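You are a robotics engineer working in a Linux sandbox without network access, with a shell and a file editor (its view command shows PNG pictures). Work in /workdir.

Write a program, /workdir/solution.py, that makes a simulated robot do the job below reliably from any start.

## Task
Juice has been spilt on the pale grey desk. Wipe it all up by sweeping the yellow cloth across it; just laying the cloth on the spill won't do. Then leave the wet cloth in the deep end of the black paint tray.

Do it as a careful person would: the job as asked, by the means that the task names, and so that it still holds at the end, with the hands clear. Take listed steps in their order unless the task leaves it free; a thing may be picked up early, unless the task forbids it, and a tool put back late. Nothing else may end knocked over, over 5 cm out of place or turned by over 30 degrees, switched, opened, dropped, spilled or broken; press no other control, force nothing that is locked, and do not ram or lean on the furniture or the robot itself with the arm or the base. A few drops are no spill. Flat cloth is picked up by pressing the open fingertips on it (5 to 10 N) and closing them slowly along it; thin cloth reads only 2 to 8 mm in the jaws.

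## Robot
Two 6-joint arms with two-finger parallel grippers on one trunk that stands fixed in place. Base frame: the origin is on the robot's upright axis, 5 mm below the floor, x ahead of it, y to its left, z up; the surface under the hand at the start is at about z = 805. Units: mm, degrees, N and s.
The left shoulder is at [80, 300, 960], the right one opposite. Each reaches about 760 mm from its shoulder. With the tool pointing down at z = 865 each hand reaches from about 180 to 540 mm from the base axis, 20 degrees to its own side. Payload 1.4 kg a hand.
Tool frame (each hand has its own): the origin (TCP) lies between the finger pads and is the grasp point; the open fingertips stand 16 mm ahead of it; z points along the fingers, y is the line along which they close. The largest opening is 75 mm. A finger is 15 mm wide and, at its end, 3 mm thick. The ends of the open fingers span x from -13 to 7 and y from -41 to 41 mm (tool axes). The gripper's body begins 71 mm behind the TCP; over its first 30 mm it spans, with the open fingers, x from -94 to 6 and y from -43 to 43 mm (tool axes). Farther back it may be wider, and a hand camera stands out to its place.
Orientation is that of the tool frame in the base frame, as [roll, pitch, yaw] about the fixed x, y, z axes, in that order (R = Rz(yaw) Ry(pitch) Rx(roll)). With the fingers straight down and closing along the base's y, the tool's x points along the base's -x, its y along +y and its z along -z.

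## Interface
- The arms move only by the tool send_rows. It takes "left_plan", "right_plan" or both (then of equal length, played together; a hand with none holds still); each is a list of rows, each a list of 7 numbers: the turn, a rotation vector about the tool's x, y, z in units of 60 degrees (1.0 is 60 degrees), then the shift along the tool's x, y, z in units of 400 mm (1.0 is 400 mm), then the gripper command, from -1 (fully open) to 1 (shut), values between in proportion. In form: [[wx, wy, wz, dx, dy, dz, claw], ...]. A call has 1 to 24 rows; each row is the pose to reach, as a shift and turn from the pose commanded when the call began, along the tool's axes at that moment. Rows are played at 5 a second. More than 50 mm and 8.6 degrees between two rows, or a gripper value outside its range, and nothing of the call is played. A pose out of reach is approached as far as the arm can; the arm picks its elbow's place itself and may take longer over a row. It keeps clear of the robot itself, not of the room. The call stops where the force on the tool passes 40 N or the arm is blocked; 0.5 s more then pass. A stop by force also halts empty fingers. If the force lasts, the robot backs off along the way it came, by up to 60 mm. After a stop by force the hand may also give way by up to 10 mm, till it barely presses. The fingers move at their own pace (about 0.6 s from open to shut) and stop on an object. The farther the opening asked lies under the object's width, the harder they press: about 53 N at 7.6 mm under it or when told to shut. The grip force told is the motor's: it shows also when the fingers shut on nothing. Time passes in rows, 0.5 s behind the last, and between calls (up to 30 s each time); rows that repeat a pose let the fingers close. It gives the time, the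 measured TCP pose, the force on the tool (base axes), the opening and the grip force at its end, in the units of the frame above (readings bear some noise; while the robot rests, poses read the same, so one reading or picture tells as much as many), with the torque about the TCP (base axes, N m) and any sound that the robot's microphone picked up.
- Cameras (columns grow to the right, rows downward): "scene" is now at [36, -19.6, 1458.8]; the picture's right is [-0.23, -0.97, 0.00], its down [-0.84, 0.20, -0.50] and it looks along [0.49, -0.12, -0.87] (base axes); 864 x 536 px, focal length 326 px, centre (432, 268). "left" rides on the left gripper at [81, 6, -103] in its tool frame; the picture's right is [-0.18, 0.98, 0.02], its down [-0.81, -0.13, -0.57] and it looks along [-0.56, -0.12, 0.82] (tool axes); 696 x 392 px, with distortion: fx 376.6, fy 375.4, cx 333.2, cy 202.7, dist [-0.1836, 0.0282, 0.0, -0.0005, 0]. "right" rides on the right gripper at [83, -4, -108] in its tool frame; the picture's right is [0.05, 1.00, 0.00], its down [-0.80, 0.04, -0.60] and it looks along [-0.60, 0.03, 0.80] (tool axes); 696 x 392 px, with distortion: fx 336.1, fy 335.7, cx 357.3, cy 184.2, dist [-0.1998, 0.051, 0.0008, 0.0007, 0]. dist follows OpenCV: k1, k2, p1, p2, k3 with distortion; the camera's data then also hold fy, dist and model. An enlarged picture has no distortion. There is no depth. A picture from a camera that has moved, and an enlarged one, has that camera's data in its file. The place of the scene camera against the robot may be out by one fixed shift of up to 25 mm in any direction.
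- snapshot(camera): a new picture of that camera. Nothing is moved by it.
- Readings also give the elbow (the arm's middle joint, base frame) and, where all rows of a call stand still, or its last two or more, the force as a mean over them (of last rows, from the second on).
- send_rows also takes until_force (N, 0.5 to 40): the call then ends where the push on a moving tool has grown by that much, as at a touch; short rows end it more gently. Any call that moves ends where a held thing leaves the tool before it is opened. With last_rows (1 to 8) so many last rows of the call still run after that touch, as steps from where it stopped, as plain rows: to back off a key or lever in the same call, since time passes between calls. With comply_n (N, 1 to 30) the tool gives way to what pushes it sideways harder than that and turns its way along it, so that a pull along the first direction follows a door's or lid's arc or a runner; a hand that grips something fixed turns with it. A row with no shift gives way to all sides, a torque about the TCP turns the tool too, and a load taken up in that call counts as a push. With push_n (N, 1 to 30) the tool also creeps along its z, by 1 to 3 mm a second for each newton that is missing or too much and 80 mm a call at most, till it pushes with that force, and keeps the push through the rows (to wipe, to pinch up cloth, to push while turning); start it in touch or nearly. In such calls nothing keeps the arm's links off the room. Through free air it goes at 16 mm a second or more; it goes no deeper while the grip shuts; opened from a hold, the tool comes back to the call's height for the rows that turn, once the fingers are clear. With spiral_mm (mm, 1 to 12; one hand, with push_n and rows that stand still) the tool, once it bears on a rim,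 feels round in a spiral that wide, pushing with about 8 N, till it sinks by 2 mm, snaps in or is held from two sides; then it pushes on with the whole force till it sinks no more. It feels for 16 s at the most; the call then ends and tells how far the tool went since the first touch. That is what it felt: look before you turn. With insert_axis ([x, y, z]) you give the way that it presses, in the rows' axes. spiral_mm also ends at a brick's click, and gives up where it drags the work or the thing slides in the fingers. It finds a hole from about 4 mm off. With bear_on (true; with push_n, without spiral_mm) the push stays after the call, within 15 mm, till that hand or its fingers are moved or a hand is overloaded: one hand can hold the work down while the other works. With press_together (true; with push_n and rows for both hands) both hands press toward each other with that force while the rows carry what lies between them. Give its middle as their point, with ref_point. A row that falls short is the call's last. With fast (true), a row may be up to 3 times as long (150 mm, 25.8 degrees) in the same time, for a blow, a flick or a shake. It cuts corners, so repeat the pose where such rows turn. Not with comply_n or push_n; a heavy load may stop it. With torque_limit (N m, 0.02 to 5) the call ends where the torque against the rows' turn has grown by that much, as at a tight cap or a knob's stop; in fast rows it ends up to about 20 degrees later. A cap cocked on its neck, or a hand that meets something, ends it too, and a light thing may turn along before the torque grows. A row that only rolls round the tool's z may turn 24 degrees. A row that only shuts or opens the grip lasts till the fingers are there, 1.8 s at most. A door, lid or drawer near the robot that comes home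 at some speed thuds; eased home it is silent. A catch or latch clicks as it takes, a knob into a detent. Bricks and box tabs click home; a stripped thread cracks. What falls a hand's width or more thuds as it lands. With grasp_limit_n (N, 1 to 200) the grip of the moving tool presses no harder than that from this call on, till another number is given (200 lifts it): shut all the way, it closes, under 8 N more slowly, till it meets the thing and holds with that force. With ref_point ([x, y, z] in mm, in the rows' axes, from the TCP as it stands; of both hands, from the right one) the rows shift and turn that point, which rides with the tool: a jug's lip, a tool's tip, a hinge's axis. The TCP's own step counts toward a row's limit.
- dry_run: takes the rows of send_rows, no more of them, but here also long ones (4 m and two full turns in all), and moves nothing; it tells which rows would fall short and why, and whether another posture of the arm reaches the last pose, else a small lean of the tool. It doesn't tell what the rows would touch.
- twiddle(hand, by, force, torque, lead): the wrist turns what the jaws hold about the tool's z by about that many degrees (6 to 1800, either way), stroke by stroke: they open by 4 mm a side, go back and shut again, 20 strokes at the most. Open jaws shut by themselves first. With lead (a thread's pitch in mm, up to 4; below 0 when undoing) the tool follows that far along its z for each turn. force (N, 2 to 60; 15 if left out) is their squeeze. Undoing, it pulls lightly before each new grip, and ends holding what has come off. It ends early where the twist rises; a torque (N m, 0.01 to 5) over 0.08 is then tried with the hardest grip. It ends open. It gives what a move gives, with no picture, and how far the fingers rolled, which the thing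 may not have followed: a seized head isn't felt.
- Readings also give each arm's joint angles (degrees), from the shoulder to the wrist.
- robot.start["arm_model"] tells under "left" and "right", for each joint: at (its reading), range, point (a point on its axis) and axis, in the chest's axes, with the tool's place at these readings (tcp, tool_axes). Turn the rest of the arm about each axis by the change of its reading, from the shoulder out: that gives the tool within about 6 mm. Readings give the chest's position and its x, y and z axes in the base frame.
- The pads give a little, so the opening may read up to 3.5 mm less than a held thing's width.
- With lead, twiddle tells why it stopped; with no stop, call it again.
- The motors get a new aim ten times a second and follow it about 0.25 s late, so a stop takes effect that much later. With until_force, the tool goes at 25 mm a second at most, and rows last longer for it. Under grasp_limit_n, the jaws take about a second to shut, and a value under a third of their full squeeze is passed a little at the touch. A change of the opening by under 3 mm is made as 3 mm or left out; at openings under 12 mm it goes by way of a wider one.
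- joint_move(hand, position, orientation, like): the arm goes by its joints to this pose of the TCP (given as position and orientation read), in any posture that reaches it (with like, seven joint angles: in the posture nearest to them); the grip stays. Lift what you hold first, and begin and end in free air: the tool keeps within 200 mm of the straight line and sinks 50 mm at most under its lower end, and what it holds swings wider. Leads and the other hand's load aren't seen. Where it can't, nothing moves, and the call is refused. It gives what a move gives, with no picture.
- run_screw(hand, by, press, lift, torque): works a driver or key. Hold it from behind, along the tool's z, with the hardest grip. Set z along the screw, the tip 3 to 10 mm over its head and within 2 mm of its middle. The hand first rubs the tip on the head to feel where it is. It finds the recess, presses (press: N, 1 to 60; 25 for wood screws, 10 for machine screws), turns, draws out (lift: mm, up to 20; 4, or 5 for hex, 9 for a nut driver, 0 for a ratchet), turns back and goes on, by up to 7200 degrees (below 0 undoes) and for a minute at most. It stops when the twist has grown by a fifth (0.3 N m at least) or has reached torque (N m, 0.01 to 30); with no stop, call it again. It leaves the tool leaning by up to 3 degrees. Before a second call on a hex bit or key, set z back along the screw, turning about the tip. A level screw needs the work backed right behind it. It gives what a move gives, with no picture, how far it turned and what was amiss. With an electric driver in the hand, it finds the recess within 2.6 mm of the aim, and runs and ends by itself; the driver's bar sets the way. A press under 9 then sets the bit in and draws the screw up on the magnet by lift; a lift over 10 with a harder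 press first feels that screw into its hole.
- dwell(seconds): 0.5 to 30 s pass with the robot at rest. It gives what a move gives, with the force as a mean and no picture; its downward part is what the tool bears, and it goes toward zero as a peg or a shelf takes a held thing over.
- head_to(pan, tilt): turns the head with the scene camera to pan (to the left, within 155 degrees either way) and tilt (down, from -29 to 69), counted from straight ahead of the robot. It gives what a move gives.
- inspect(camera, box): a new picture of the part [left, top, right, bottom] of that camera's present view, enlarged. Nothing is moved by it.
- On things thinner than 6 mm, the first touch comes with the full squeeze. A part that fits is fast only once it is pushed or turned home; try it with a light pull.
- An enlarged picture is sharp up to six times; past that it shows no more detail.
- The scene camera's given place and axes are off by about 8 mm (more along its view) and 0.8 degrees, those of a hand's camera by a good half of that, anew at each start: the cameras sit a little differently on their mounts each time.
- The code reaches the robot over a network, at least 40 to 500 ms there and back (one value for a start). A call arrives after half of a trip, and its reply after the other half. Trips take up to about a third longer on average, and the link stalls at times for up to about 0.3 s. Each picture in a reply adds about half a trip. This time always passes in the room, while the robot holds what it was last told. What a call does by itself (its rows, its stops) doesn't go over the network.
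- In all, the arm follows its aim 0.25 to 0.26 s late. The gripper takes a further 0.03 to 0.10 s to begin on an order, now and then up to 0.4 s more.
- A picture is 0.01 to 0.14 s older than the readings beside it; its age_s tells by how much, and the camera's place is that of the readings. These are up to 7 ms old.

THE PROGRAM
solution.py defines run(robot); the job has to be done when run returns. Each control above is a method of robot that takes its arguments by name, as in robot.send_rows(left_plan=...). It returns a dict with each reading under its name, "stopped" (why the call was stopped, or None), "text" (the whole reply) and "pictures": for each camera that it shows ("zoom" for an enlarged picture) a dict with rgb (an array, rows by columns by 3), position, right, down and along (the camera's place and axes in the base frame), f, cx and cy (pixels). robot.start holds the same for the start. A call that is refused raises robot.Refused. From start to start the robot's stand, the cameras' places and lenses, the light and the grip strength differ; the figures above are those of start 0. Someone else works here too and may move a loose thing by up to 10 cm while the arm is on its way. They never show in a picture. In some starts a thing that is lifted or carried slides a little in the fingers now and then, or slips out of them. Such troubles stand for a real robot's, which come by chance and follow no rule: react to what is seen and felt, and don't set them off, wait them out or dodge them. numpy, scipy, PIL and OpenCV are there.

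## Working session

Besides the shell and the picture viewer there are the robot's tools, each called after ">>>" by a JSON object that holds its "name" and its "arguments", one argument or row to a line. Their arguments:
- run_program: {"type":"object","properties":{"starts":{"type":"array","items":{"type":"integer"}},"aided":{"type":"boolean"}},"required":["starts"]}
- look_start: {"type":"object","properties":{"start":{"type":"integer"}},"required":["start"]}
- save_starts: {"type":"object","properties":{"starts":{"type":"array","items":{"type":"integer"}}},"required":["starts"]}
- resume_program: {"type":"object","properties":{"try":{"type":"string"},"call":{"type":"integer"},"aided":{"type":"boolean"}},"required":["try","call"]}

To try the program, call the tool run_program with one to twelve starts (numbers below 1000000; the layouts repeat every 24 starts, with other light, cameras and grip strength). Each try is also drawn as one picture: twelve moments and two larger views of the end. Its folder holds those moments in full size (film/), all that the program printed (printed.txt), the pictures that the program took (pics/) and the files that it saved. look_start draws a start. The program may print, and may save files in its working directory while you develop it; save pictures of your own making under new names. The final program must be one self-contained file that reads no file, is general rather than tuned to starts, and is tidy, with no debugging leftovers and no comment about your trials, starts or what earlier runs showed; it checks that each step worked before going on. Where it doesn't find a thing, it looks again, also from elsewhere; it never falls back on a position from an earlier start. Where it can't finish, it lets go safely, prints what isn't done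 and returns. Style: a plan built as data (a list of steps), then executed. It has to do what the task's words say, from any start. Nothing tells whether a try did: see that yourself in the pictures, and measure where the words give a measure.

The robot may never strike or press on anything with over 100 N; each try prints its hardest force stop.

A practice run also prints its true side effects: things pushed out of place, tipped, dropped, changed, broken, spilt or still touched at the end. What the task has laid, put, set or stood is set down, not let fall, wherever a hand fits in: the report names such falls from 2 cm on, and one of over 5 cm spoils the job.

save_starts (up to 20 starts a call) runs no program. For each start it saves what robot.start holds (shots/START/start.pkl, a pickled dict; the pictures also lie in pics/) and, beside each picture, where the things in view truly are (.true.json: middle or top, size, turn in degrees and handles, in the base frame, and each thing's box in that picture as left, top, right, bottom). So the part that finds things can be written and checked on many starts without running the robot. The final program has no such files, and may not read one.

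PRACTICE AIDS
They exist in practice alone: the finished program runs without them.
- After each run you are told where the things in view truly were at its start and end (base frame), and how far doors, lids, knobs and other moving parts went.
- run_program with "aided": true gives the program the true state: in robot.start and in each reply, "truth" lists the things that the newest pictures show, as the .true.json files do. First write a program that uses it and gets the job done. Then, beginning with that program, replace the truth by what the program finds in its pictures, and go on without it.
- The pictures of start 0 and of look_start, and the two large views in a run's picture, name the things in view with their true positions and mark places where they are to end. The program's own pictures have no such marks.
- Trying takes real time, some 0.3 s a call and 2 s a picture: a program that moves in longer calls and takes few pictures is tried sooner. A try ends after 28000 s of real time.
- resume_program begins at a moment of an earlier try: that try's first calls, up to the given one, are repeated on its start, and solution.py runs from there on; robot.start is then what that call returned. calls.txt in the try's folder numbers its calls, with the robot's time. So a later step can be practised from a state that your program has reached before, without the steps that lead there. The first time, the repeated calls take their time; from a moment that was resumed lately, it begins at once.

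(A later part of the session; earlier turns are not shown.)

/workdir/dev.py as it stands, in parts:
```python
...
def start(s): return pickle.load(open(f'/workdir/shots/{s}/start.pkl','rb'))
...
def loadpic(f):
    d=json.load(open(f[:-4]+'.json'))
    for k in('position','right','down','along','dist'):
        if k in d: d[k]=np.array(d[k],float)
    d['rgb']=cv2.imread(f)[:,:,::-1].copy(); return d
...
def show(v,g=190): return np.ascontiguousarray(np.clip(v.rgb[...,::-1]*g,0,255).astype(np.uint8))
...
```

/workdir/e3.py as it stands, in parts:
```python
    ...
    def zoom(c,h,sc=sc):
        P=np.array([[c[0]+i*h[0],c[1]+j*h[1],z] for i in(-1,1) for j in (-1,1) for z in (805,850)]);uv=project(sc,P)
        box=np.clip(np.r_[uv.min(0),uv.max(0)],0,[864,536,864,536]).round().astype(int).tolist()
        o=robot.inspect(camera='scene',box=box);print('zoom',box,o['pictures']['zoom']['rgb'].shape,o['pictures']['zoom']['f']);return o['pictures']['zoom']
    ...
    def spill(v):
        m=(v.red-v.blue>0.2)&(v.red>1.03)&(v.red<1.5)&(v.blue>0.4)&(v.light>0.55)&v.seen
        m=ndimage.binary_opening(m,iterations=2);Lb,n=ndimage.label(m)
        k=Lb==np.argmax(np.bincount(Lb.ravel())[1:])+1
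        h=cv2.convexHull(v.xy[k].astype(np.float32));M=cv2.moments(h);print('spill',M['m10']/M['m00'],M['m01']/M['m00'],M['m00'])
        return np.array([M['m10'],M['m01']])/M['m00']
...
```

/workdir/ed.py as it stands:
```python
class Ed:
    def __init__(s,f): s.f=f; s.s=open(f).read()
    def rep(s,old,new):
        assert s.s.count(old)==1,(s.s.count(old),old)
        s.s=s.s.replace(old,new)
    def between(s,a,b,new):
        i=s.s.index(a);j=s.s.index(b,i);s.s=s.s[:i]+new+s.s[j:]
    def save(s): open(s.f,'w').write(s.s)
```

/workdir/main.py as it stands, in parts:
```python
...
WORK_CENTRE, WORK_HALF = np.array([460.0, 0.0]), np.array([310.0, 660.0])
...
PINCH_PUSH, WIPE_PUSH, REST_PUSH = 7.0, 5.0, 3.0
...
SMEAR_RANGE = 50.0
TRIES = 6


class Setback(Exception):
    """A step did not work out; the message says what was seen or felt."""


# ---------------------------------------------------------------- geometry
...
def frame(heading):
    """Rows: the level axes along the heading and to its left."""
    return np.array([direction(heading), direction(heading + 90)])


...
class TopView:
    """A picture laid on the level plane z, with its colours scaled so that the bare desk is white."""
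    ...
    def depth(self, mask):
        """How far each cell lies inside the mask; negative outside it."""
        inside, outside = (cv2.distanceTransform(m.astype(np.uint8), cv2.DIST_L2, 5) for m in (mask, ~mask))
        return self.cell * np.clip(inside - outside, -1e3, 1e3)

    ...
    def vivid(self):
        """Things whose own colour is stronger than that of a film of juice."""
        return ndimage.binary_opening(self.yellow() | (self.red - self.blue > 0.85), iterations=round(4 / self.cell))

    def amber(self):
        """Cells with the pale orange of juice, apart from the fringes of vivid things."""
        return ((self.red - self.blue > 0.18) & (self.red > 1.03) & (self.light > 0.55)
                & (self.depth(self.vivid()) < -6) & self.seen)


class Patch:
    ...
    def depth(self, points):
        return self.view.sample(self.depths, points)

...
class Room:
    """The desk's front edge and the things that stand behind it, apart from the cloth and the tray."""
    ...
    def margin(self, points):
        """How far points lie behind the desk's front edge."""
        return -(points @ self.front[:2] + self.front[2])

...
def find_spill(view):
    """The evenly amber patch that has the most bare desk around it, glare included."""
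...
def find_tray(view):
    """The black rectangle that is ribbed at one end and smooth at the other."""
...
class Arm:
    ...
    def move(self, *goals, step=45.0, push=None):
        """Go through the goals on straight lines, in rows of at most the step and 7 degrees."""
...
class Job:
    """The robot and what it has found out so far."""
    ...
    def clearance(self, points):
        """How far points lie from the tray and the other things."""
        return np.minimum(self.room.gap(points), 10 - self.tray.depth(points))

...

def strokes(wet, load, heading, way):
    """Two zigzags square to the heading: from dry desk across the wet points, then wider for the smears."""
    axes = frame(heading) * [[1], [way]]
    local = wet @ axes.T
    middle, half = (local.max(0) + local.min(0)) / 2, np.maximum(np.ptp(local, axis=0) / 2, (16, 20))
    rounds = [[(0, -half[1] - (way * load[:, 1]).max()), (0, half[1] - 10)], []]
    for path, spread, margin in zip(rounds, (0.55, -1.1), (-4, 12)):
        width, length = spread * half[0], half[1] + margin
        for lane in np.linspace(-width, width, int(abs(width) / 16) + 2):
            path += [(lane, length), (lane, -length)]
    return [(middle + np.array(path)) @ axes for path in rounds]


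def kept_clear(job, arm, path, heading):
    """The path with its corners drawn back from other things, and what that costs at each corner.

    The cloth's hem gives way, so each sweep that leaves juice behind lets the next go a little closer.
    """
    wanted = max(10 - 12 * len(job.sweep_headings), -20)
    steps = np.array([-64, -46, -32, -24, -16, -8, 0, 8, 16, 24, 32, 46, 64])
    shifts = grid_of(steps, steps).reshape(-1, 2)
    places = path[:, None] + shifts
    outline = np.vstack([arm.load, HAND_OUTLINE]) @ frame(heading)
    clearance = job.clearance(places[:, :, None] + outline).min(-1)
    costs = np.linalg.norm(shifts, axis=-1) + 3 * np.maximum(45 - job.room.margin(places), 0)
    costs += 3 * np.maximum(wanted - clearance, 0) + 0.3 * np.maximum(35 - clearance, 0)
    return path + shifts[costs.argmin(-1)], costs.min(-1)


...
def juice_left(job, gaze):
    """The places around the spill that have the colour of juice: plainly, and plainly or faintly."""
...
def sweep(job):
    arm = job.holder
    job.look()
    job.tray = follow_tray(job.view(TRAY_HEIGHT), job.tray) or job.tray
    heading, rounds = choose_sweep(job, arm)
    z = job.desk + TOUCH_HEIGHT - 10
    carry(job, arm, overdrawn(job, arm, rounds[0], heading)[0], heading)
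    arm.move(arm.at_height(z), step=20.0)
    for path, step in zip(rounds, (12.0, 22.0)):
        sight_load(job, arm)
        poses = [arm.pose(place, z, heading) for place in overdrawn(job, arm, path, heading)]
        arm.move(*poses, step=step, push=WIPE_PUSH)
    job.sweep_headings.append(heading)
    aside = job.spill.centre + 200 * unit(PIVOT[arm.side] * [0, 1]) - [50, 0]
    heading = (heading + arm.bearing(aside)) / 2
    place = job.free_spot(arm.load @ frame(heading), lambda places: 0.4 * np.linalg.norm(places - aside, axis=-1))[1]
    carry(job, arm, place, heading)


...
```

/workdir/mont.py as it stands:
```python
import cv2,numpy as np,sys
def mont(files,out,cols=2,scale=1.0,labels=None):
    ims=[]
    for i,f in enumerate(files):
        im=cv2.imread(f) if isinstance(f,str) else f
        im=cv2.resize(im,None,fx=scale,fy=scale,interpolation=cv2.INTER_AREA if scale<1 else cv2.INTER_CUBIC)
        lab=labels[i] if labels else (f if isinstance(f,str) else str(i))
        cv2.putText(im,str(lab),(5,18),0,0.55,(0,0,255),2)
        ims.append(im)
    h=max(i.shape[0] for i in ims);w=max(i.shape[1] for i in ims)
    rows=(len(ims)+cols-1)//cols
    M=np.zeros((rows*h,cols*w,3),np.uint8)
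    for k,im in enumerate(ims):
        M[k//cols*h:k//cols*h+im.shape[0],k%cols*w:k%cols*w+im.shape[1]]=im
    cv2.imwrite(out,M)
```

View /workdir/view/a.png

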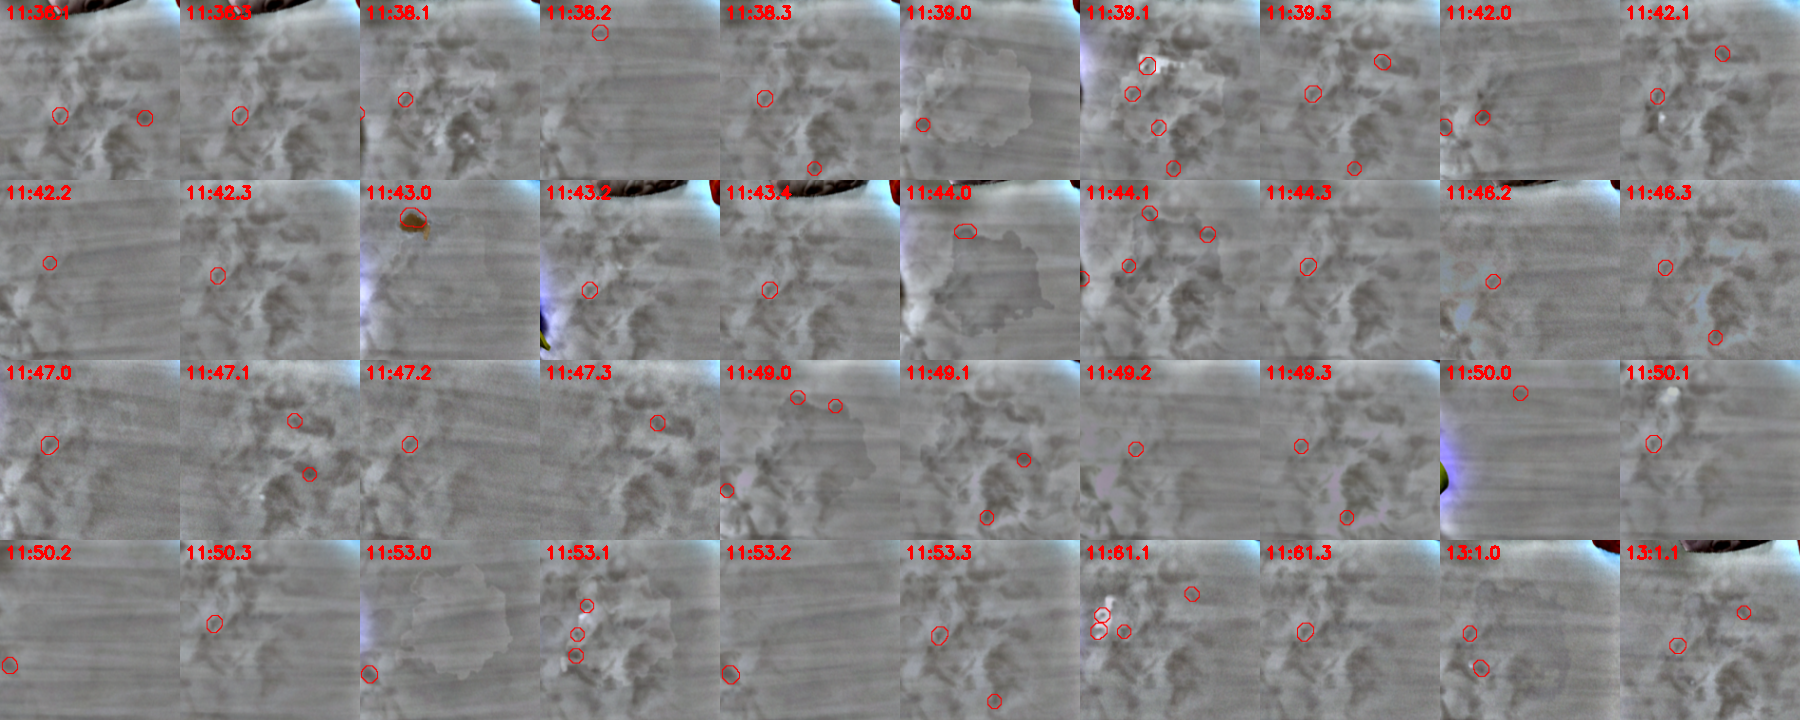

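```bash
cd /workdir && cat > e7.py <<'EOF'
from ed import Ed
e=Ed('main.py')
e.between('def strokes(','def kept_clear','''def strokes(wet, load, heading, way):
    """Zigzags square to the heading, from dry desk across the wet points; each covers the smears of the last."""
    axes = frame(heading) * [[1], [way]]
    local = wet @ axes.T
    middle, half = (local.max(0) + local.min(0)) / 2, np.maximum(np.ptp(local, axis=0) / 2, (16, 20))
    rounds = [[] for _ in ZIGZAGS]
    rounds[0].append((0, -half[1] - (way * load[:, 1]).max()))
    for path, zigzag in zip(rounds, ZIGZAGS):
        width = zigzag.spread * half[0]
        for lane in np.linspace(-width, width, int(abs(width) / 16) + 2):
            path += [(lane, max(half[1] + zigzag.beyond, 8)), (lane, -half[1] - zigzag.before)]
    return [(middle + np.array(path)) @ axes for path in rounds]


''')
e.rep('''TRIES = 6
''','''TRIES = 6

# A sweep's zigzags: the share of the wet patch's width (its sign gives the way), how far the strokes
# pass the edge where the cloth comes in and the opposite one, and the length of a row.
Zigzag = namedtuple("Zigzag", "spread before beyond step")
ZIGZAGS = [Zigzag(-0.3, -4, -24, 12.0), Zigzag(0.7, 2, -8, 14.0), Zigzag(-1.1, 12, 12, 20.0)]
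''')
e.rep("for path, step in zip(rounds, (12.0, 22.0)):","for path, zigzag in zip(rounds, ZIGZAGS):")
e.rep("arm.move(*poses, step=step, push=WIPE_PUSH)","arm.move(*poses, step=zigzag.step, push=WIPE_PUSH)")
e.save()
EOF
python e7.py && python t5.py 015 && cp main.py solution.py
```

```text
1008 -70 0.9; 1009 -92 0.9; 1010 -90 1.1; 1011 -86 1.0; 1013 -106 1.3; 1014 -92 0.9; 1015 -108 0.8; 1016 -82 0.8; 1017 -77 0.7; 1018 -97 0.9; 1019 -89 0.9; 1021 -84 1.0; 
```

>>> {"name": "run_program", "arguments": {
  "starts": [2405,2429,2453,2409,2433,2419,2443,2415,2402,2400,2401,2412]
}}

```text
start 2405: the program ran to its end; ended at 164 s after 89 calls; force stops 0; side effects: none; picture: runs/016_start2405/film.png
truly, at the start (base frame, mm): yellow cleaning cloth middle [408.0, 296.0, 809.0], its own corners [[502.0, 205.0, 803.0], [488.0, 363.0, 802.0], [300.0, 352.0, 811.0], [425.0, 334.0, 813.0]], 61% lying open; paint tray middle [470.0, -211.0, 831.0], turned -84.0 degrees; drinking glass middle [565.0, 348.0, 845.0], turned 74.0 degrees; filler jar middle [574.0, 539.0, 894.0], turned 126.0 degrees; crumpled sandwich wrapper middle [622.0, 117.0, 822.0]; green flask middle [696.0, 312.0, 913.0], turned 91.0 degrees; lime middle [673.0, 398.0, 820.0], turned 98.0 degrees; filler jar lid middle [574.0, 539.0, 977.0], turned 126.0 degrees; flask stopper middle [696.0, 312.0, 1031.0], turned 91.0 degrees; crumpled snack packet middle [620.0, -12.0, 828.0]; green lunch bag middle [742.0, -157.0, 890.0]; plastic cup middle [757.0, 117.0, 846.0], turned 56.0 degrees; masking tape roll middle [614.0, 661.0, 823.0], turned 96.0 degrees; black tool pouch middle [68.0, -557.0, 814.0]; tape measure middle [810.0, 406.0, 818.0], turned 91.0 degrees
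truly, at the end (base frame, mm): yellow cleaning cloth middle [462.0, -113.0, 819.0], its own corners [[518.0, -86.0, 806.0], [466.0, -72.0, 806.0], [368.0, -78.0, 811.0], [460.0, -101.0, 838.0]], 31% lying open; paint tray middle [470.0, -211.0, 831.0], turned -84.0 degrees; black tool pouch middle [68.0, -557.0, 814.0]; filler jar middle [574.0, 539.0, 894.0], turned 126.0 degrees; drinking glass middle [565.0, 348.0, 845.0], turned 74.0 degrees; glove box middle [200.0, -817.0, 755.0], turned 97.0 degrees; masking tape roll middle [614.0, 661.0, 823.0], turned 96.0 degrees; lime middle [673.0, 398.0, 820.0], turned 98.0 degrees
Done: no juice is seen on the desk, and the cloth lies in the tray's deep end.

start 2429: the program ran to its end; ended at 188 s after 103 calls; force stops 0; side effects: none; picture: runs/016_start2429/film.png
truly, at the start (base frame, mm): yellow cleaning cloth middle [408.0, 296.0, 809.0], its own corners [[502.0, 205.0, 803.0], [488.0, 363.0, 802.0], [300.0, 352.0, 811.0], [425.0, 334.0, 813.0]], 61% lying open; paint tray middle [470.0, -211.0, 831.0], turned -84.0 degrees; drinking glass middle [565.0, 348.0, 845.0], turned 74.0 degrees; filler jar middle [574.0, 539.0, 894.0], turned 126.0 degrees; green flask middle [696.0, 312.0, 913.0], turned 91.0 degrees; crumpled sandwich wrapper middle [622.0, 117.0, 822.0]; lime middle [673.0, 398.0, 820.0], turned 98.0 degrees; flask stopper middle [696.0, 312.0, 1031.0], turned 91.0 degrees; crumpled snack packet middle [620.0, -12.0, 828.0]; green lunch bag middle [742.0, -157.0, 890.0]; plastic cup middle [757.0, 117.0, 846.0], turned 56.0 degrees; masking tape roll middle [614.0, 661.0, 823.0], turned 96.0 degrees; tape measure middle [810.0, 406.0, 818.0], turned 91.0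 degrees
truly, at the end (base frame, mm): yellow cleaning cloth middle [466.0, -108.0, 821.0], its own corners [[535.0, -79.0, 806.0], [453.0, -64.0, 810.0], [427.0, -104.0, 806.0], [459.0, -90.0, 838.0]], 27% lying open; paint tray middle [470.0, -211.0, 831.0], turned -84.0 degrees; black tool pouch middle [68.0, -557.0, 814.0]; filler jar middle [574.0, 539.0, 894.0], turned 126.0 degrees; drinking glass middle [565.0, 348.0, 845.0], turned 74.0 degrees; glove box middle [200.0, -817.0, 755.0], turned 97.0 degrees; masking tape roll middle [614.0, 661.0, 823.0], turned 96.0 degrees
Setback in 'wipe up the juice': about 830 square mm of juice are still seen.
Done: no juice is seen on the desk, and the cloth lies in the tray's deep end.

start 2453: the program ran to its end; ended at 158 s after 86 calls; force stops 0; side effects: none; picture: runs/016_start2453/film.png
truly, at the start (base frame, mm): yellow cleaning cloth middle [408.0, 296.0, 809.0], its own corners [[502.0, 205.0, 803.0], [488.0, 363.0, 802.0], [300.0, 352.0, 811.0], [425.0, 334.0, 813.0]], 61% lying open; paint tray middle [470.0, -211.0, 831.0], turned -84.0 degrees; drinking glass middle [565.0, 348.0, 845.0], turned 74.0 degrees; filler jar middle [574.0, 539.0, 894.0], turned 126.0 degrees; green flask middle [696.0, 312.0, 913.0], turned 91.0 degrees; lime middle [673.0, 398.0, 820.0], turned 98.0 degrees; crumpled sandwich wrapper middle [622.0, 117.0, 822.0]; flask stopper middle [696.0, 312.0, 1031.0], turned 91.0 degrees; crumpled snack packet middle [620.0, -12.0, 828.0]; green lunch bag middle [742.0, -157.0, 890.0]; plastic cup middle [757.0, 117.0, 846.0], turned 56.0 degrees; black tool pouch middle [68.0, -557.0, 814.0]; masking tape roll middle [614.0, 661.0, 823.0],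 turned 96.0 degrees; tape measure middle [810.0, 406.0, 818.0], turned 91.0 degrees
truly, at the end (base frame, mm): yellow cleaning cloth middle [463.0, -107.0, 822.0], its own corners [[547.0, -101.0, 806.0], [482.0, -55.0, 806.0], [399.0, -67.0, 810.0], [458.0, -95.0, 861.0]], 26% lying open; paint tray middle [470.0, -211.0, 831.0], turned -84.0 degrees; black tool pouch middle [68.0, -557.0, 814.0]; filler jar middle [574.0, 539.0, 894.0], turned 126.0 degrees; drinking glass middle [565.0, 348.0, 845.0], turned 74.0 degrees; glove box middle [200.0, -817.0, 755.0], turned 97.0 degrees; masking tape roll middle [614.0, 661.0, 823.0], turned 96.0 degrees
Done: no juice is seen on the desk, and the cloth lies in the tray's deep end.

start 2409: the program ran to its end; ended at 170 s after 88 calls; force stops 0; side effects: none; picture: runs/016_start2409/film.png
truly, at the start (base frame, mm): yellow cleaning cloth middle [514.0, 236.0, 822.0], its own corners [[571.0, 142.0, 808.0], [558.0, 329.0, 808.0], [454.0, 223.0, 808.0], [552.0, 288.0, 830.0]], 41% lying open; paint tray middle [459.0, -255.0, 836.0], turned -91.0 degrees; drinking glass middle [656.0, 299.0, 850.0], turned 72.0 degrees; filler jar middle [659.0, 476.0, 899.0], turned 119.0 degrees; filler jar lid middle [659.0, 476.0, 983.0], turned 119.0 degrees; crumpled snack packet middle [632.0, -72.0, 834.0]; lime middle [739.0, 323.0, 825.0], turned 91.0 degrees; green lunch bag middle [735.0, -236.0, 896.0]; crumpled sandwich wrapper middle [651.0, 51.0, 828.0]; green flask middle [754.0, 182.0, 918.0], turned 33.0 degrees; flask stopper middle [754.0, 182.0, 1036.0], turned 33.0 degrees; masking tape roll middle [713.0, 592.0, 828.0], turned 89.0 degrees; plastic cup middle [746.0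, -23.0, 851.0], turned 73.0 degrees
truly, at the end (base frame, mm): yellow cleaning cloth middle [466.0, -155.0, 828.0], its own corners [[549.0, -143.0, 812.0], [460.0, -95.0, 812.0], [487.0, -171.0, 812.0], [456.0, -102.0, 817.0]], 25% lying open; paint tray middle [459.0, -256.0, 836.0], turned -91.0 degrees; black tool pouch middle [16.0, -546.0, 819.0]; filler jar middle [659.0, 476.0, 899.0], turned 119.0 degrees; glove box middle [176.0, -816.0, 760.0], turned 141.0 degrees; drinking glass middle [656.0, 299.0, 850.0], turned 72.0 degrees
Done: no juice is seen on the desk, and the cloth lies in the tray's deep end.

start 2433: the program ran to its end; ended at 165 s after 88 calls; force stops 0; side effects: none; picture: runs/016_start2433/film.png
truly, at the start (base frame, mm): yellow cleaning cloth middle [514.0, 236.0, 822.0], its own corners [[571.0, 142.0, 808.0], [558.0, 329.0, 808.0], [454.0, 223.0, 808.0], [552.0, 288.0, 830.0]], 41% lying open; paint tray middle [459.0, -255.0, 836.0], turned -91.0 degrees; drinking glass middle [656.0, 299.0, 850.0], turned 72.0 degrees; filler jar middle [659.0, 476.0, 899.0], turned 119.0 degrees; filler jar lid middle [659.0, 476.0, 983.0], turned 119.0 degrees; crumpled snack packet middle [632.0, -72.0, 834.0]; lime middle [739.0, 323.0, 825.0], turned 91.0 degrees; green lunch bag middle [735.0, -236.0, 896.0]; crumpled sandwich wrapper middle [651.0, 51.0, 828.0]; green flask middle [754.0, 182.0, 918.0], turned 33.0 degrees; flask stopper middle [754.0, 182.0, 1036.0], turned 33.0 degrees; masking tape roll middle [713.0, 592.0, 828.0], turned 89.0 degrees; plastic cup middle [746.0, -23.0, 851.0], turned 73.0 degrees
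truly, at the end (base frame, mm): yellow cleaning cloth middle [453.0, -163.0, 830.0], its own corners [[489.0, -132.0, 812.0], [446.0, -120.0, 812.0], [418.0, -165.0, 817.0], [452.0, -120.0, 812.0]], 22% lying open; paint tray middle [459.0, -255.0, 836.0], turned -91.0 degrees; black tool pouch middle [16.0, -546.0, 819.0]; filler jar middle [659.0, 476.0, 899.0], turned 119.0 degrees; glove box middle [176.0, -816.0, 760.0], turned 141.0 degrees; drinking glass middle [656.0, 299.0, 850.0], turned 72.0 degrees
Done: no juice is seen on the desk, and the cloth lies in the tray's deep end.

start 2419: the program ran to its end; ended at 227 s after 125 calls; force stops 0; side effects: none; picture: runs/016_start2419/film.png
truly, at the start (base frame, mm): yellow cleaning cloth middle [394.0, 208.0, 817.0], its own corners [[444.0, 109.0, 809.0], [413.0, 204.0, 801.0], [314.0, 165.0, 793.0], [417.0, 281.0, 801.0]], 37% lying open; paint tray middle [438.0, -254.0, 830.0], turned -92.0 degrees; drinking glass middle [644.0, 230.0, 843.0], turned 106.0 degrees; filler jar middle [648.0, 474.0, 892.0], turned 118.0 degrees; filler jar lid middle [648.0, 474.0, 975.0], turned 118.0 degrees; crumpled snack packet middle [615.0, -78.0, 826.0]; green lunch bag middle [715.0, -239.0, 889.0]; lime middle [726.0, 320.0, 818.0], turned 90.0 degrees; crumpled sandwich wrapper middle [635.0, 49.0, 821.0]; green flask middle [754.0, 212.0, 911.0], turned 74.0 degrees; flask stopper middle [754.0, 212.0, 1029.0], turned 74.0 degrees; masking tape roll middle [704.0, 589.0, 821.0], turned 88.0 degrees; plastic cup middle [725.0, -27.0, 844.0], turned 59.0 degrees
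truly, at the end (base frame, mm): yellow cleaning cloth middle [457.0, -153.0, 819.0], its own corners [[491.0, -210.0, 805.0], [450.0, -125.0, 804.0], [396.0, -152.0, 805.0], [492.0, -135.0, 817.0]], 27% lying open; paint tray middle [438.0, -254.0, 830.0], turned -92.0 degrees; black tool pouch middle [-8.0, -539.0, 812.0]; filler jar middle [648.0, 474.0, 892.0], turned 118.0 degrees; glove box middle [214.0, -832.0, 753.0], turned 104.0 degrees
Setback in 'wipe up the juice': about 620 square mm of juice are still seen.
Setback in 'wipe up the juice': about 123 square mm of juice are still seen.
Done: no juice is seen on the desk, and the cloth lies in the tray's deep end.

start 2443: the program ran to its end; ended at 216 s after 125 calls; force stops 0; side effects: none; picture: runs/016_start2443/film.png
truly, at the start (base frame, mm): yellow cleaning cloth middle [394.0, 208.0, 817.0], its own corners [[444.0, 109.0, 809.0], [413.0, 204.0, 801.0], [314.0, 165.0, 793.0], [417.0, 281.0, 801.0]], 37% lying open; paint tray middle [438.0, -254.0, 830.0], turned -92.0 degrees; drinking glass middle [644.0, 230.0, 843.0], turned 106.0 degrees; filler jar middle [648.0, 474.0, 892.0], turned 118.0 degrees; filler jar lid middle [648.0, 474.0, 975.0], turned 118.0 degrees; crumpled snack packet middle [615.0, -78.0, 826.0]; green lunch bag middle [715.0, -239.0, 889.0]; lime middle [726.0, 320.0, 818.0], turned 90.0 degrees; crumpled sandwich wrapper middle [635.0, 49.0, 821.0]; green flask middle [754.0, 212.0, 911.0], turned 74.0 degrees; flask stopper middle [754.0, 212.0, 1029.0], turned 74.0 degrees; masking tape roll middle [704.0, 589.0, 821.0], turned 88.0 degrees; plastic cup middle [725.0, -27.0, 844.0], turned 59.0 degrees
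truly, at the end (base frame, mm): yellow cleaning cloth middle [448.0, -159.0, 819.0], its own corners [[545.0, -187.0, 805.0], [444.0, -117.0, 804.0], [395.0, -173.0, 805.0], [450.0, -105.0, 823.0]], 32% lying open; paint tray middle [438.0, -254.0, 830.0], turned -92.0 degrees; black tool pouch middle [-8.0, -539.0, 812.0]; filler jar middle [648.0, 474.0, 892.0], turned 118.0 degrees; glove box middle [214.0, -832.0, 753.0], turned 104.0 degrees
Setback in 'wipe up the juice': about 236 square mm of juice are still seen.
Setback in 'wipe up the juice': about 112 square mm of juice are still seen.
Done: no juice is seen on the desk, and the cloth lies in the tray's deep end.

start 2415: the program ran to its end; ended at 188 s after 87 calls; force stops 0; side effects: none; picture: runs/016_start2415/film.png
truly, at the start (base frame, mm): yellow cleaning cloth middle [452.0, 238.0, 820.0], its own corners [[497.0, 174.0, 804.0], [444.0, 238.0, 803.0], [351.0, 305.0, 813.0], [492.0, 286.0, 822.0]], 39% lying open; paint tray middle [405.0, -271.0, 835.0], turned -96.0 degrees; drinking glass middle [577.0, 219.0, 846.0], turned 40.0 degrees; crumpled snack packet middle [593.0, -108.0, 829.0]; green lunch bag middle [681.0, -276.0, 892.0]; filler jar middle [667.0, 440.0, 895.0], turned 114.0 degrees; filler jar lid middle [667.0, 440.0, 978.0], turned 114.0 degrees; lime middle [734.0, 281.0, 821.0], turned 86.0 degrees; crumpled sandwich wrapper middle [623.0, 18.0, 824.0]; green flask middle [745.0, 166.0, 914.0], turned 130.0 degrees; flask stopper middle [745.0, 166.0, 1032.0], turned 130.0 degrees; masking tape roll middle [732.0, 551.0, 824.0], turned 84.0 degrees; crumpled tissue middle [830.0, -209.0, 817.0]
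truly, at the end (base frame, mm): yellow cleaning cloth middle [415.0, -162.0, 823.0], its own corners [[526.0, -184.0, 808.0], [396.0, -173.0, 810.0], [341.0, -177.0, 813.0], [393.0, -125.0, 823.0]], 30% lying open; paint tray middle [406.0, -263.0, 835.0], turned -96.0 degrees; filler jar middle [667.0, 440.0, 895.0], turned 114.0 degrees; black tool pouch middle [-63.0, -521.0, 815.0]; drinking glass middle [577.0, 219.0, 846.0], turned 40.0 degrees
Done: no juice is seen on the desk, and the cloth lies in the tray's deep end.

start 2402: the program ran to its end; ended at 170 s after 85 calls; force stops 0; side effects: none; picture: runs/016_start2402/film.png
truly, at the start (base frame, mm): yellow cleaning cloth middle [349.0, 209.0, 811.0], its own corners [[381.0, 187.0, 802.0], [403.0, 304.0, 804.0], [246.0, 269.0, 809.0], [392.0, 231.0, 820.0]], 47% lying open; paint tray middle [387.0, -321.0, 831.0], turned -90.0 degrees; drinking glass middle [546.0, 274.0, 845.0], turned 82.0 degrees; filler jar middle [566.0, 415.0, 894.0], turned 120.0 degrees; filler jar lid middle [566.0, 415.0, 977.0], turned 120.0 degrees; crumpled snack packet middle [555.0, -137.0, 828.0]; lime middle [650.0, 265.0, 820.0], turned 92.0 degrees; green lunch bag middle [662.0, -295.0, 890.0]; green flask middle [660.0, 151.0, 913.0], turned 104.0 degrees; masking tape roll middle [618.0, 533.0, 823.0], turned 90.0 degrees; flask stopper middle [660.0, 151.0, 1031.0], turned 104.0 degrees; crumpled sandwich wrapper middle [570.0, -9.0, 822.0]; tape measure middle [755.0, 255.0, 835.0], turned 87.0 degrees; plastic cup middle [659.0, -29.0, 846.0], turned 53.0 degrees; green carrier bag middle [780.0, 457.0, 850.0]; sports bottle cap middle [766.0, 456.0, 973.0], turned 90.0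 degrees
truly, at the end (base frame, mm): yellow cleaning cloth middle [402.0, -227.0, 823.0], its own corners [[418.0, -183.0, 807.0], [351.0, -219.0, 806.0], [294.0, -261.0, 812.0], [408.0, -196.0, 845.0]], 31% lying open; paint tray middle [387.0, -321.0, 831.0], turned -90.0 degrees; filler jar middle [566.0, 415.0, 894.0], turned 120.0 degrees; drinking glass middle [546.0, 274.0, 845.0], turned 82.0 degrees; masking tape roll middle [618.0, 533.0, 823.0], turned 90.0 degrees; black tool pouch middle [-50.0, -623.0, 814.0]
Done: no juice is seen on the desk, and the cloth lies in the tray's deep end.

start 2400: the program ran to its end; ended at 158 s after 90 calls; force stops 0; side effects: none; picture: runs/016_start2400/film.png
truly, at the start (base frame, mm): yellow cleaning cloth middle [368.0, 292.0, 819.0], its own corners [[443.0, 232.0, 809.0], [422.0, 304.0, 809.0], [273.0, 350.0, 806.0], [396.0, 337.0, 829.0]], 42% lying open; paint tray middle [482.0, -188.0, 837.0], turned -84.0 degrees; drinking glass middle [539.0, 361.0, 850.0], turned 70.0 degrees; crumpled sandwich wrapper middle [636.0, 139.0, 827.0]; green flask middle [700.0, 283.0, 918.0], turned 80.0 degrees; lime middle [689.0, 420.0, 825.0], turned 98.0 degrees; filler jar middle [591.0, 562.0, 899.0], turned 126.0 degrees; flask stopper middle [700.0, 283.0, 1036.0], turned 80.0 degrees; filler jar lid middle [591.0, 562.0, 982.0], turned 126.0 degrees; crumpled snack packet middle [633.0, 10.0, 833.0]; green lunch bag middle [755.0, -136.0, 895.0]; black tool pouch middle [78.0, -532.0, 819.0]; tape measure middle [790.0, 405.0, 823.0], turned 68.0 degrees
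truly, at the end (base frame, mm): yellow cleaning cloth middle [482.0, -76.0, 829.0], its own corners [[573.0, -21.0, 833.0], [473.0, -46.0, 817.0], [365.0, -95.0, 820.0], [478.0, -57.0, 857.0]], 40% lying open; paint tray middle [482.0, -187.0, 837.0], turned -85.0 degrees; black tool pouch middle [78.0, -532.0, 819.0]; drinking glass middle [539.0, 361.0, 850.0], turned 70.0 degrees; filler jar middle [591.0, 562.0, 899.0], turned 126.0 degrees; glove box middle [243.0, -829.0, 760.0], turned 169.0 degrees
Done: no juice is seen on the desk, and the cloth lies in the tray's deep end.

start 2401: the program ran to its end; ended at 163 s after 90 calls; force stops 0; side effects: none; picture: runs/016_start2401/film.png
truly, at the start (base frame, mm): yellow cleaning cloth middle [514.0, 284.0, 808.0], its own corners [[530.0, 321.0, 797.0], [559.0, 380.0, 800.0], [408.0, 306.0, 803.0], [536.0, 318.0, 827.0]], 42% lying open; paint tray middle [498.0, -215.0, 826.0], turned -92.0 degrees; drinking glass middle [632.0, 306.0, 840.0], turned 103.0 degrees; crumpled sandwich wrapper middle [692.0, 90.0, 817.0]; filler jar middle [701.0, 514.0, 889.0], turned 118.0 degrees; filler jar lid middle [701.0, 514.0, 972.0], turned 118.0 degrees; crumpled snack packet middle [673.0, -38.0, 823.0]; green lunch bag middle [775.0, -198.0, 886.0]; lime middle [781.0, 361.0, 815.0], turned 91.0 degrees; black tool pouch middle [53.0, -504.0, 809.0]; green flask middle [807.0, 190.0, 908.0], turned 144.0 degrees; flask stopper middle [807.0, 190.0, 1026.0], turned 144.0 degrees
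truly, at the end (base frame, mm): yellow cleaning cloth middle [510.0, -121.0, 819.0], its own corners [[486.0, -91.0, 801.0], [534.0, -66.0, 807.0], [417.0, -85.0, 805.0], [517.0, -116.0, 866.0]], 29% lying open; paint tray middle [498.0, -215.0, 826.0], turned -92.0 degrees; black tool pouch middle [53.0, -504.0, 809.0]; glove box middle [173.0, -786.0, 750.0], turned 87.0 degrees; drinking glass middle [632.0, 306.0, 840.0], turned 103.0 degrees; filler jar middle [701.0, 514.0, 889.0], turned 118.0 degrees
Done: no juice is seen on the desk, and the cloth lies in the tray's deep end.

start 2412: the program ran to its end; ended at 189 s after 91 calls; force stops 0; side effects: none; picture: runs/016_start2412/film.png
truly, at the start (base frame, mm): yellow cleaning cloth middle [465.0, 244.0, 821.0], its own corners [[560.0, 198.0, 818.0], [483.0, 242.0, 807.0], [363.0, 291.0, 813.0], [493.0, 297.0, 823.0]], 35% lying open; paint tray middle [487.0, -199.0, 839.0], turned -86.0 degrees; drinking glass middle [587.0, 288.0, 850.0], turned 126.0 degrees; crumpled sandwich wrapper middle [650.0, 124.0, 827.0]; filler jar middle [618.0, 547.0, 899.0], turned 124.0 degrees; lime middle [712.0, 402.0, 825.0], turned 96.0 degrees; filler jar lid middle [618.0, 547.0, 982.0], turned 124.0 degrees; green flask middle [756.0, 233.0, 918.0], turned 146.0 degrees; crumpled snack packet middle [644.0, -5.0, 833.0]; green lunch bag middle [761.0, -155.0, 896.0]; flask stopper middle [756.0, 233.0, 1036.0], turned 146.0 degrees; black tool pouch middle [73.0, -530.0, 819.0]
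truly, at the end (base frame, mm): yellow cleaning cloth middle [502.0, -105.0, 826.0], its own corners [[586.0, -52.0, 812.0], [533.0, -77.0, 820.0], [444.0, -82.0, 815.0], [498.0, -81.0, 819.0]], 26% lying open; paint tray middle [487.0, -200.0, 839.0], turned -86.0 degrees; black tool pouch middle [73.0, -530.0, 819.0]; glove box middle [241.0, -836.0, 845.0], turned -117.0 degrees; filler jar middle [618.0, 547.0, 899.0], turned 124.0 degrees; drinking glass middle [587.0, 288.0, 850.0], turned 126.0 degrees
Done: no juice is seen on the desk, and the cloth lies in the tray's deep end.
```

```bash
cd /workdir && cat > rev2.py <<'EOF'
"""per run: first dry check, final glare-free close-up (contrast boosted), end view with start outlines"""
from dev import *
from main import *
import sys
ims=[];lab=[]
for r in sorted(glob.glob(f'runs/{sys.argv[1]}_start*'),key=lambda r:int(r.split('start')[1])):
    Z=sorted(glob.glob(r+'/pics/*zoom.png'));p0=loadpic(Z[0])
    sp=find_spill(TopView(p0,WORK_CENTRE,WORK_HALF,805));row=[]
    P=[p for p in map(loadpic,Z[5:]) if np.abs(p['position']-p0['position']).max()>8]
    for p in (P[0],P[-2]):
        v=TopView(p,sp.centre,np.array([100,100.]),805,cell=1.0)
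        im=np.clip(128+450*(v.rgb/np.median(v.rgb,(0,1))-1)[...,::-1],0,255).astype(np.uint8).copy()
        im[(np.abs(sp.depth(v.xy))<1.1)&(np.indices(im.shape[:2]).sum(0)%4==0)]=(255,0,0);row.append(im)
    v,w=(TopView(loadpic(f),sp.centre+[20,-110],np.array([200,200.]),830,cell=2.0) for f in (Z[-3],Z[0]));im=show(v)
    e=cv2.Canny(show(w),40,90)>0;im[e]=(im[e]*0.5+np.array([0,0,127])).astype(np.uint8)
    ims.append(np.hstack(row+[im]));lab.append(r.split('start')[1])
mont(ims,'view/a.png',3,1,lab)
EOF
python rev2.py 016
```

```text
(no output)
```

View /workdir/view/a.png

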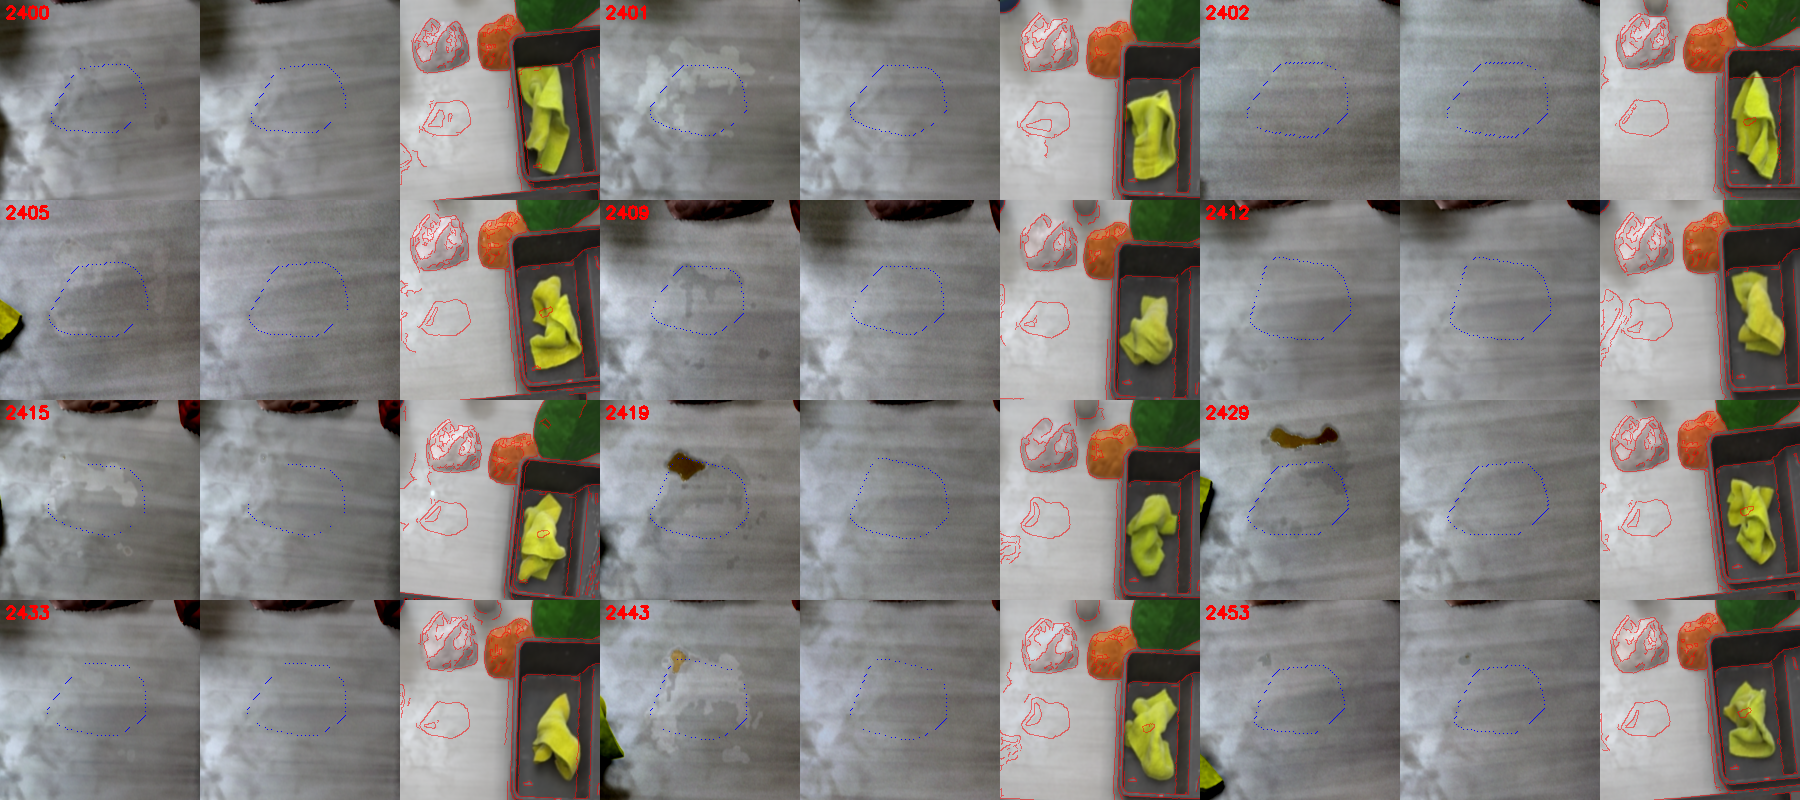

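```bash
cd /workdir && cat > t12.py <<'EOF'
from dev import *
import sys,main
from main import *
class Rb: pass
n=0
for r in sum([sorted(glob.glob(f'runs/{a}_start*')) for a in sys.argv[1:]],[]):
    rb=Rb();rb.start=start(0);job=Job(rb)
    Z=sorted(glob.glob(r+'/pics/*zoom.png'))
    job.overview=p0=loadpic(Z[0])
    v=job.view(0);job.spill=find_spill(v)
    job.tray=find_tray(job.view(64));job.room=Room(v,job.spill,job.tray)
    for k,p in enumerate([p for p in map(loadpic,Z[5:]) if np.abs(p['position']-p0['position']).max()>8]):
        job.photo=lambda *a:p;n+=1
        now=len(juice_left(job,None)[0])
        view=TopView(p,job.spill.centre,np.array([120.,150]),805,cell=1.0)
        wide=ndimage.binary_opening(view.amber()&(job.room.margin(view.xy)>12)&(job.clearance(view.xy)>4)&(view.depth(view.vivid()|~view.seen)<-14))
        if wide.sum(): print(r[5:],k,'checked area',now,'whole close-up',int(wide.sum()),'farthest from spill',round(-job.spill.depth(view.xy[wide]).min()),'nearest to things',round(job.clearance(view.xy[wide]).min()))
print(n,'close-ups')
EOF
python t12.py 011 012 013 015 016; cmp main.py solution.py && echo "solution.py is main.py"; awk 'length>120' solution.py | wc -l; grep -nE "#" solution.py | grep -v -- "-----" | cut -c1-150
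```

```text
011_start38 0 checked area 0 whole close-up 35 farthest from spill 103 nearest to things 65
011_start39 1 checked area 0 whole close-up 14 farthest from spill 97 nearest to things 81
011_start42 0 checked area 0 whole close-up 108 farthest from spill 146 nearest to things 4
011_start42 2 checked area 0 whole close-up 76 farthest from spill 140 nearest to things 4
011_start53 0 checked area 0 whole close-up 20 farthest from spill 144 nearest to things 9
012_start3 0 checked area 0 whole close-up 11 farthest from spill 144 nearest to things 8
012_start3 2 checked area 0 whole close-up 11 farthest from spill 144 nearest to things 8
012_start5 0 checked area 183 whole close-up 183 farthest from spill 26 nearest to things 46
012_start5 1 checked area 133 whole close-up 133 farthest from spill 26 nearest to things 47
012_start5 2 checked area 131 whole close-up 131 farthest from spill 26 nearest to things 47
013_start15 0 checked area 0 whole close-up 95 farthest from spill 99 nearest to things 81
013_start5 0 checked area 341 whole close-up 341 farthest from spill 26 nearest to things 46
015_start1011 0 checked area 0 whole close-up 11 farthest from spill 144 nearest to things 5
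015_start1011 2 checked area 0 whole close-up 12 farthest from spill 144 nearest to things 5
015_start1013 0 checked area 0 whole close-up 73 farthest from spill 131 nearest to things 4
015_start1013 2 checked area 0 whole close-up 71 farthest from spill 131 nearest to things 4
015_start1019 0 checked area 0 whole close-up 126 farthest from spill 144 nearest to things 4
015_start1019 2 checked area 0 whole close-up 111 farthest from spill 142 nearest to things 4
016_start2412 1 checked area 0 whole close-up 19 farthest from spill 105 nearest to things 47
016_start2415 0 checked area 0 whole close-up 14 farthest from spill 99 nearest to things 80
016_start2419 0 checked area 463 whole close-up 463 farthest from spill 5 nearest to things 51
016_start2429 0 checked area 624 whole close-up 624 farthest from spill 38 nearest to things 26
016_start2443 0 checked area 133 whole close-up 133 farthest from spill 8 nearest to things 47
016_start2443 1 checked area 44 whole close-up 44 farthest from spill 8 nearest to things 47
237 close-ups
solution.py is main.py
0
16:# The robot. A pose is [x, y, z, heading, pitch]: the hand camera looks along the heading, the jaws
17:# close across it, and the pitch tips the fingers from straight down toward it.
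19:SHOULDER = np.array([20.0, 960.0])  # out from the pivot, up from the base
29:EASY_REACH, DESK_REACH = 450.0, 610.0  # from the pivot
30:SPLAY, DRAG = 16.0, 18.0  # how far a pressing hand gives outward, and how far it trails when it slides
33:# Looking.
34:GAZES = [(0, 58), (-30, 58), (30, 58), (0, 46), (0, 68)]  # head pan and tilt
35:ASKANCE = 50  # a pan by so much either way shifts the lamp's glare to another part of the desk
38:# The work.
40:TOUCH_HEIGHT, CARRY_HEIGHT, HOVER_HEIGHT = 20.0, 85.0, 160.0  # of the TCP over the desk
43:WELL_START, WELL_MIDDLE = 0.2, 0.62  # shares of the way from the tray's middle to its deep end
45:LEAST_GRIP, FIRM_GRIP = 1.0, 6.5  # openings below which the jaws hold nothing, or only an edge of the cloth
50:# A sweep's zigzags: the share of the wet patch's width (its sign gives the way), how far the strokes
51:# pass the edge where the cloth comes in and the opposite one, and the length of a row.
291:    # On the sides that face the camera the outline is the tray's foot, not its rim.
346:        self.offset = np.zeros(2)  # from the scene camera's places to this arm's readings
347:        self.load = None  # outline of the held cloth, along and across the heading
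```

```bash
cd /workdir && python - <<'EOF'
from dev import *
from main import *
ims=[];lab=[]
for r in ('011_start42','015_start1013','015_start1019'):
    Z=sorted(glob.glob(f'runs/{r}/pics/*zoom.png'));p0=loadpic(Z[0]);sp=find_spill(TopView(p0,WORK_CENTRE,WORK_HALF,805))
    for t,p in (('start',p0),('end',loadpic(Z[-2]))):
        v=TopView(p,sp.centre,np.array([120.,150]),805,cell=1.0);im=show(v)
        if t=='end': im[np.abs(v.depth(ndimage.binary_opening(v.amber()))+6)<0.6]=(0,0,255)
        ims.append(im);lab.append(r[9:]+' '+t)
mont(ims,'view/b.png',6,0.9,lab)
EOF
```

```text
(no output)
```

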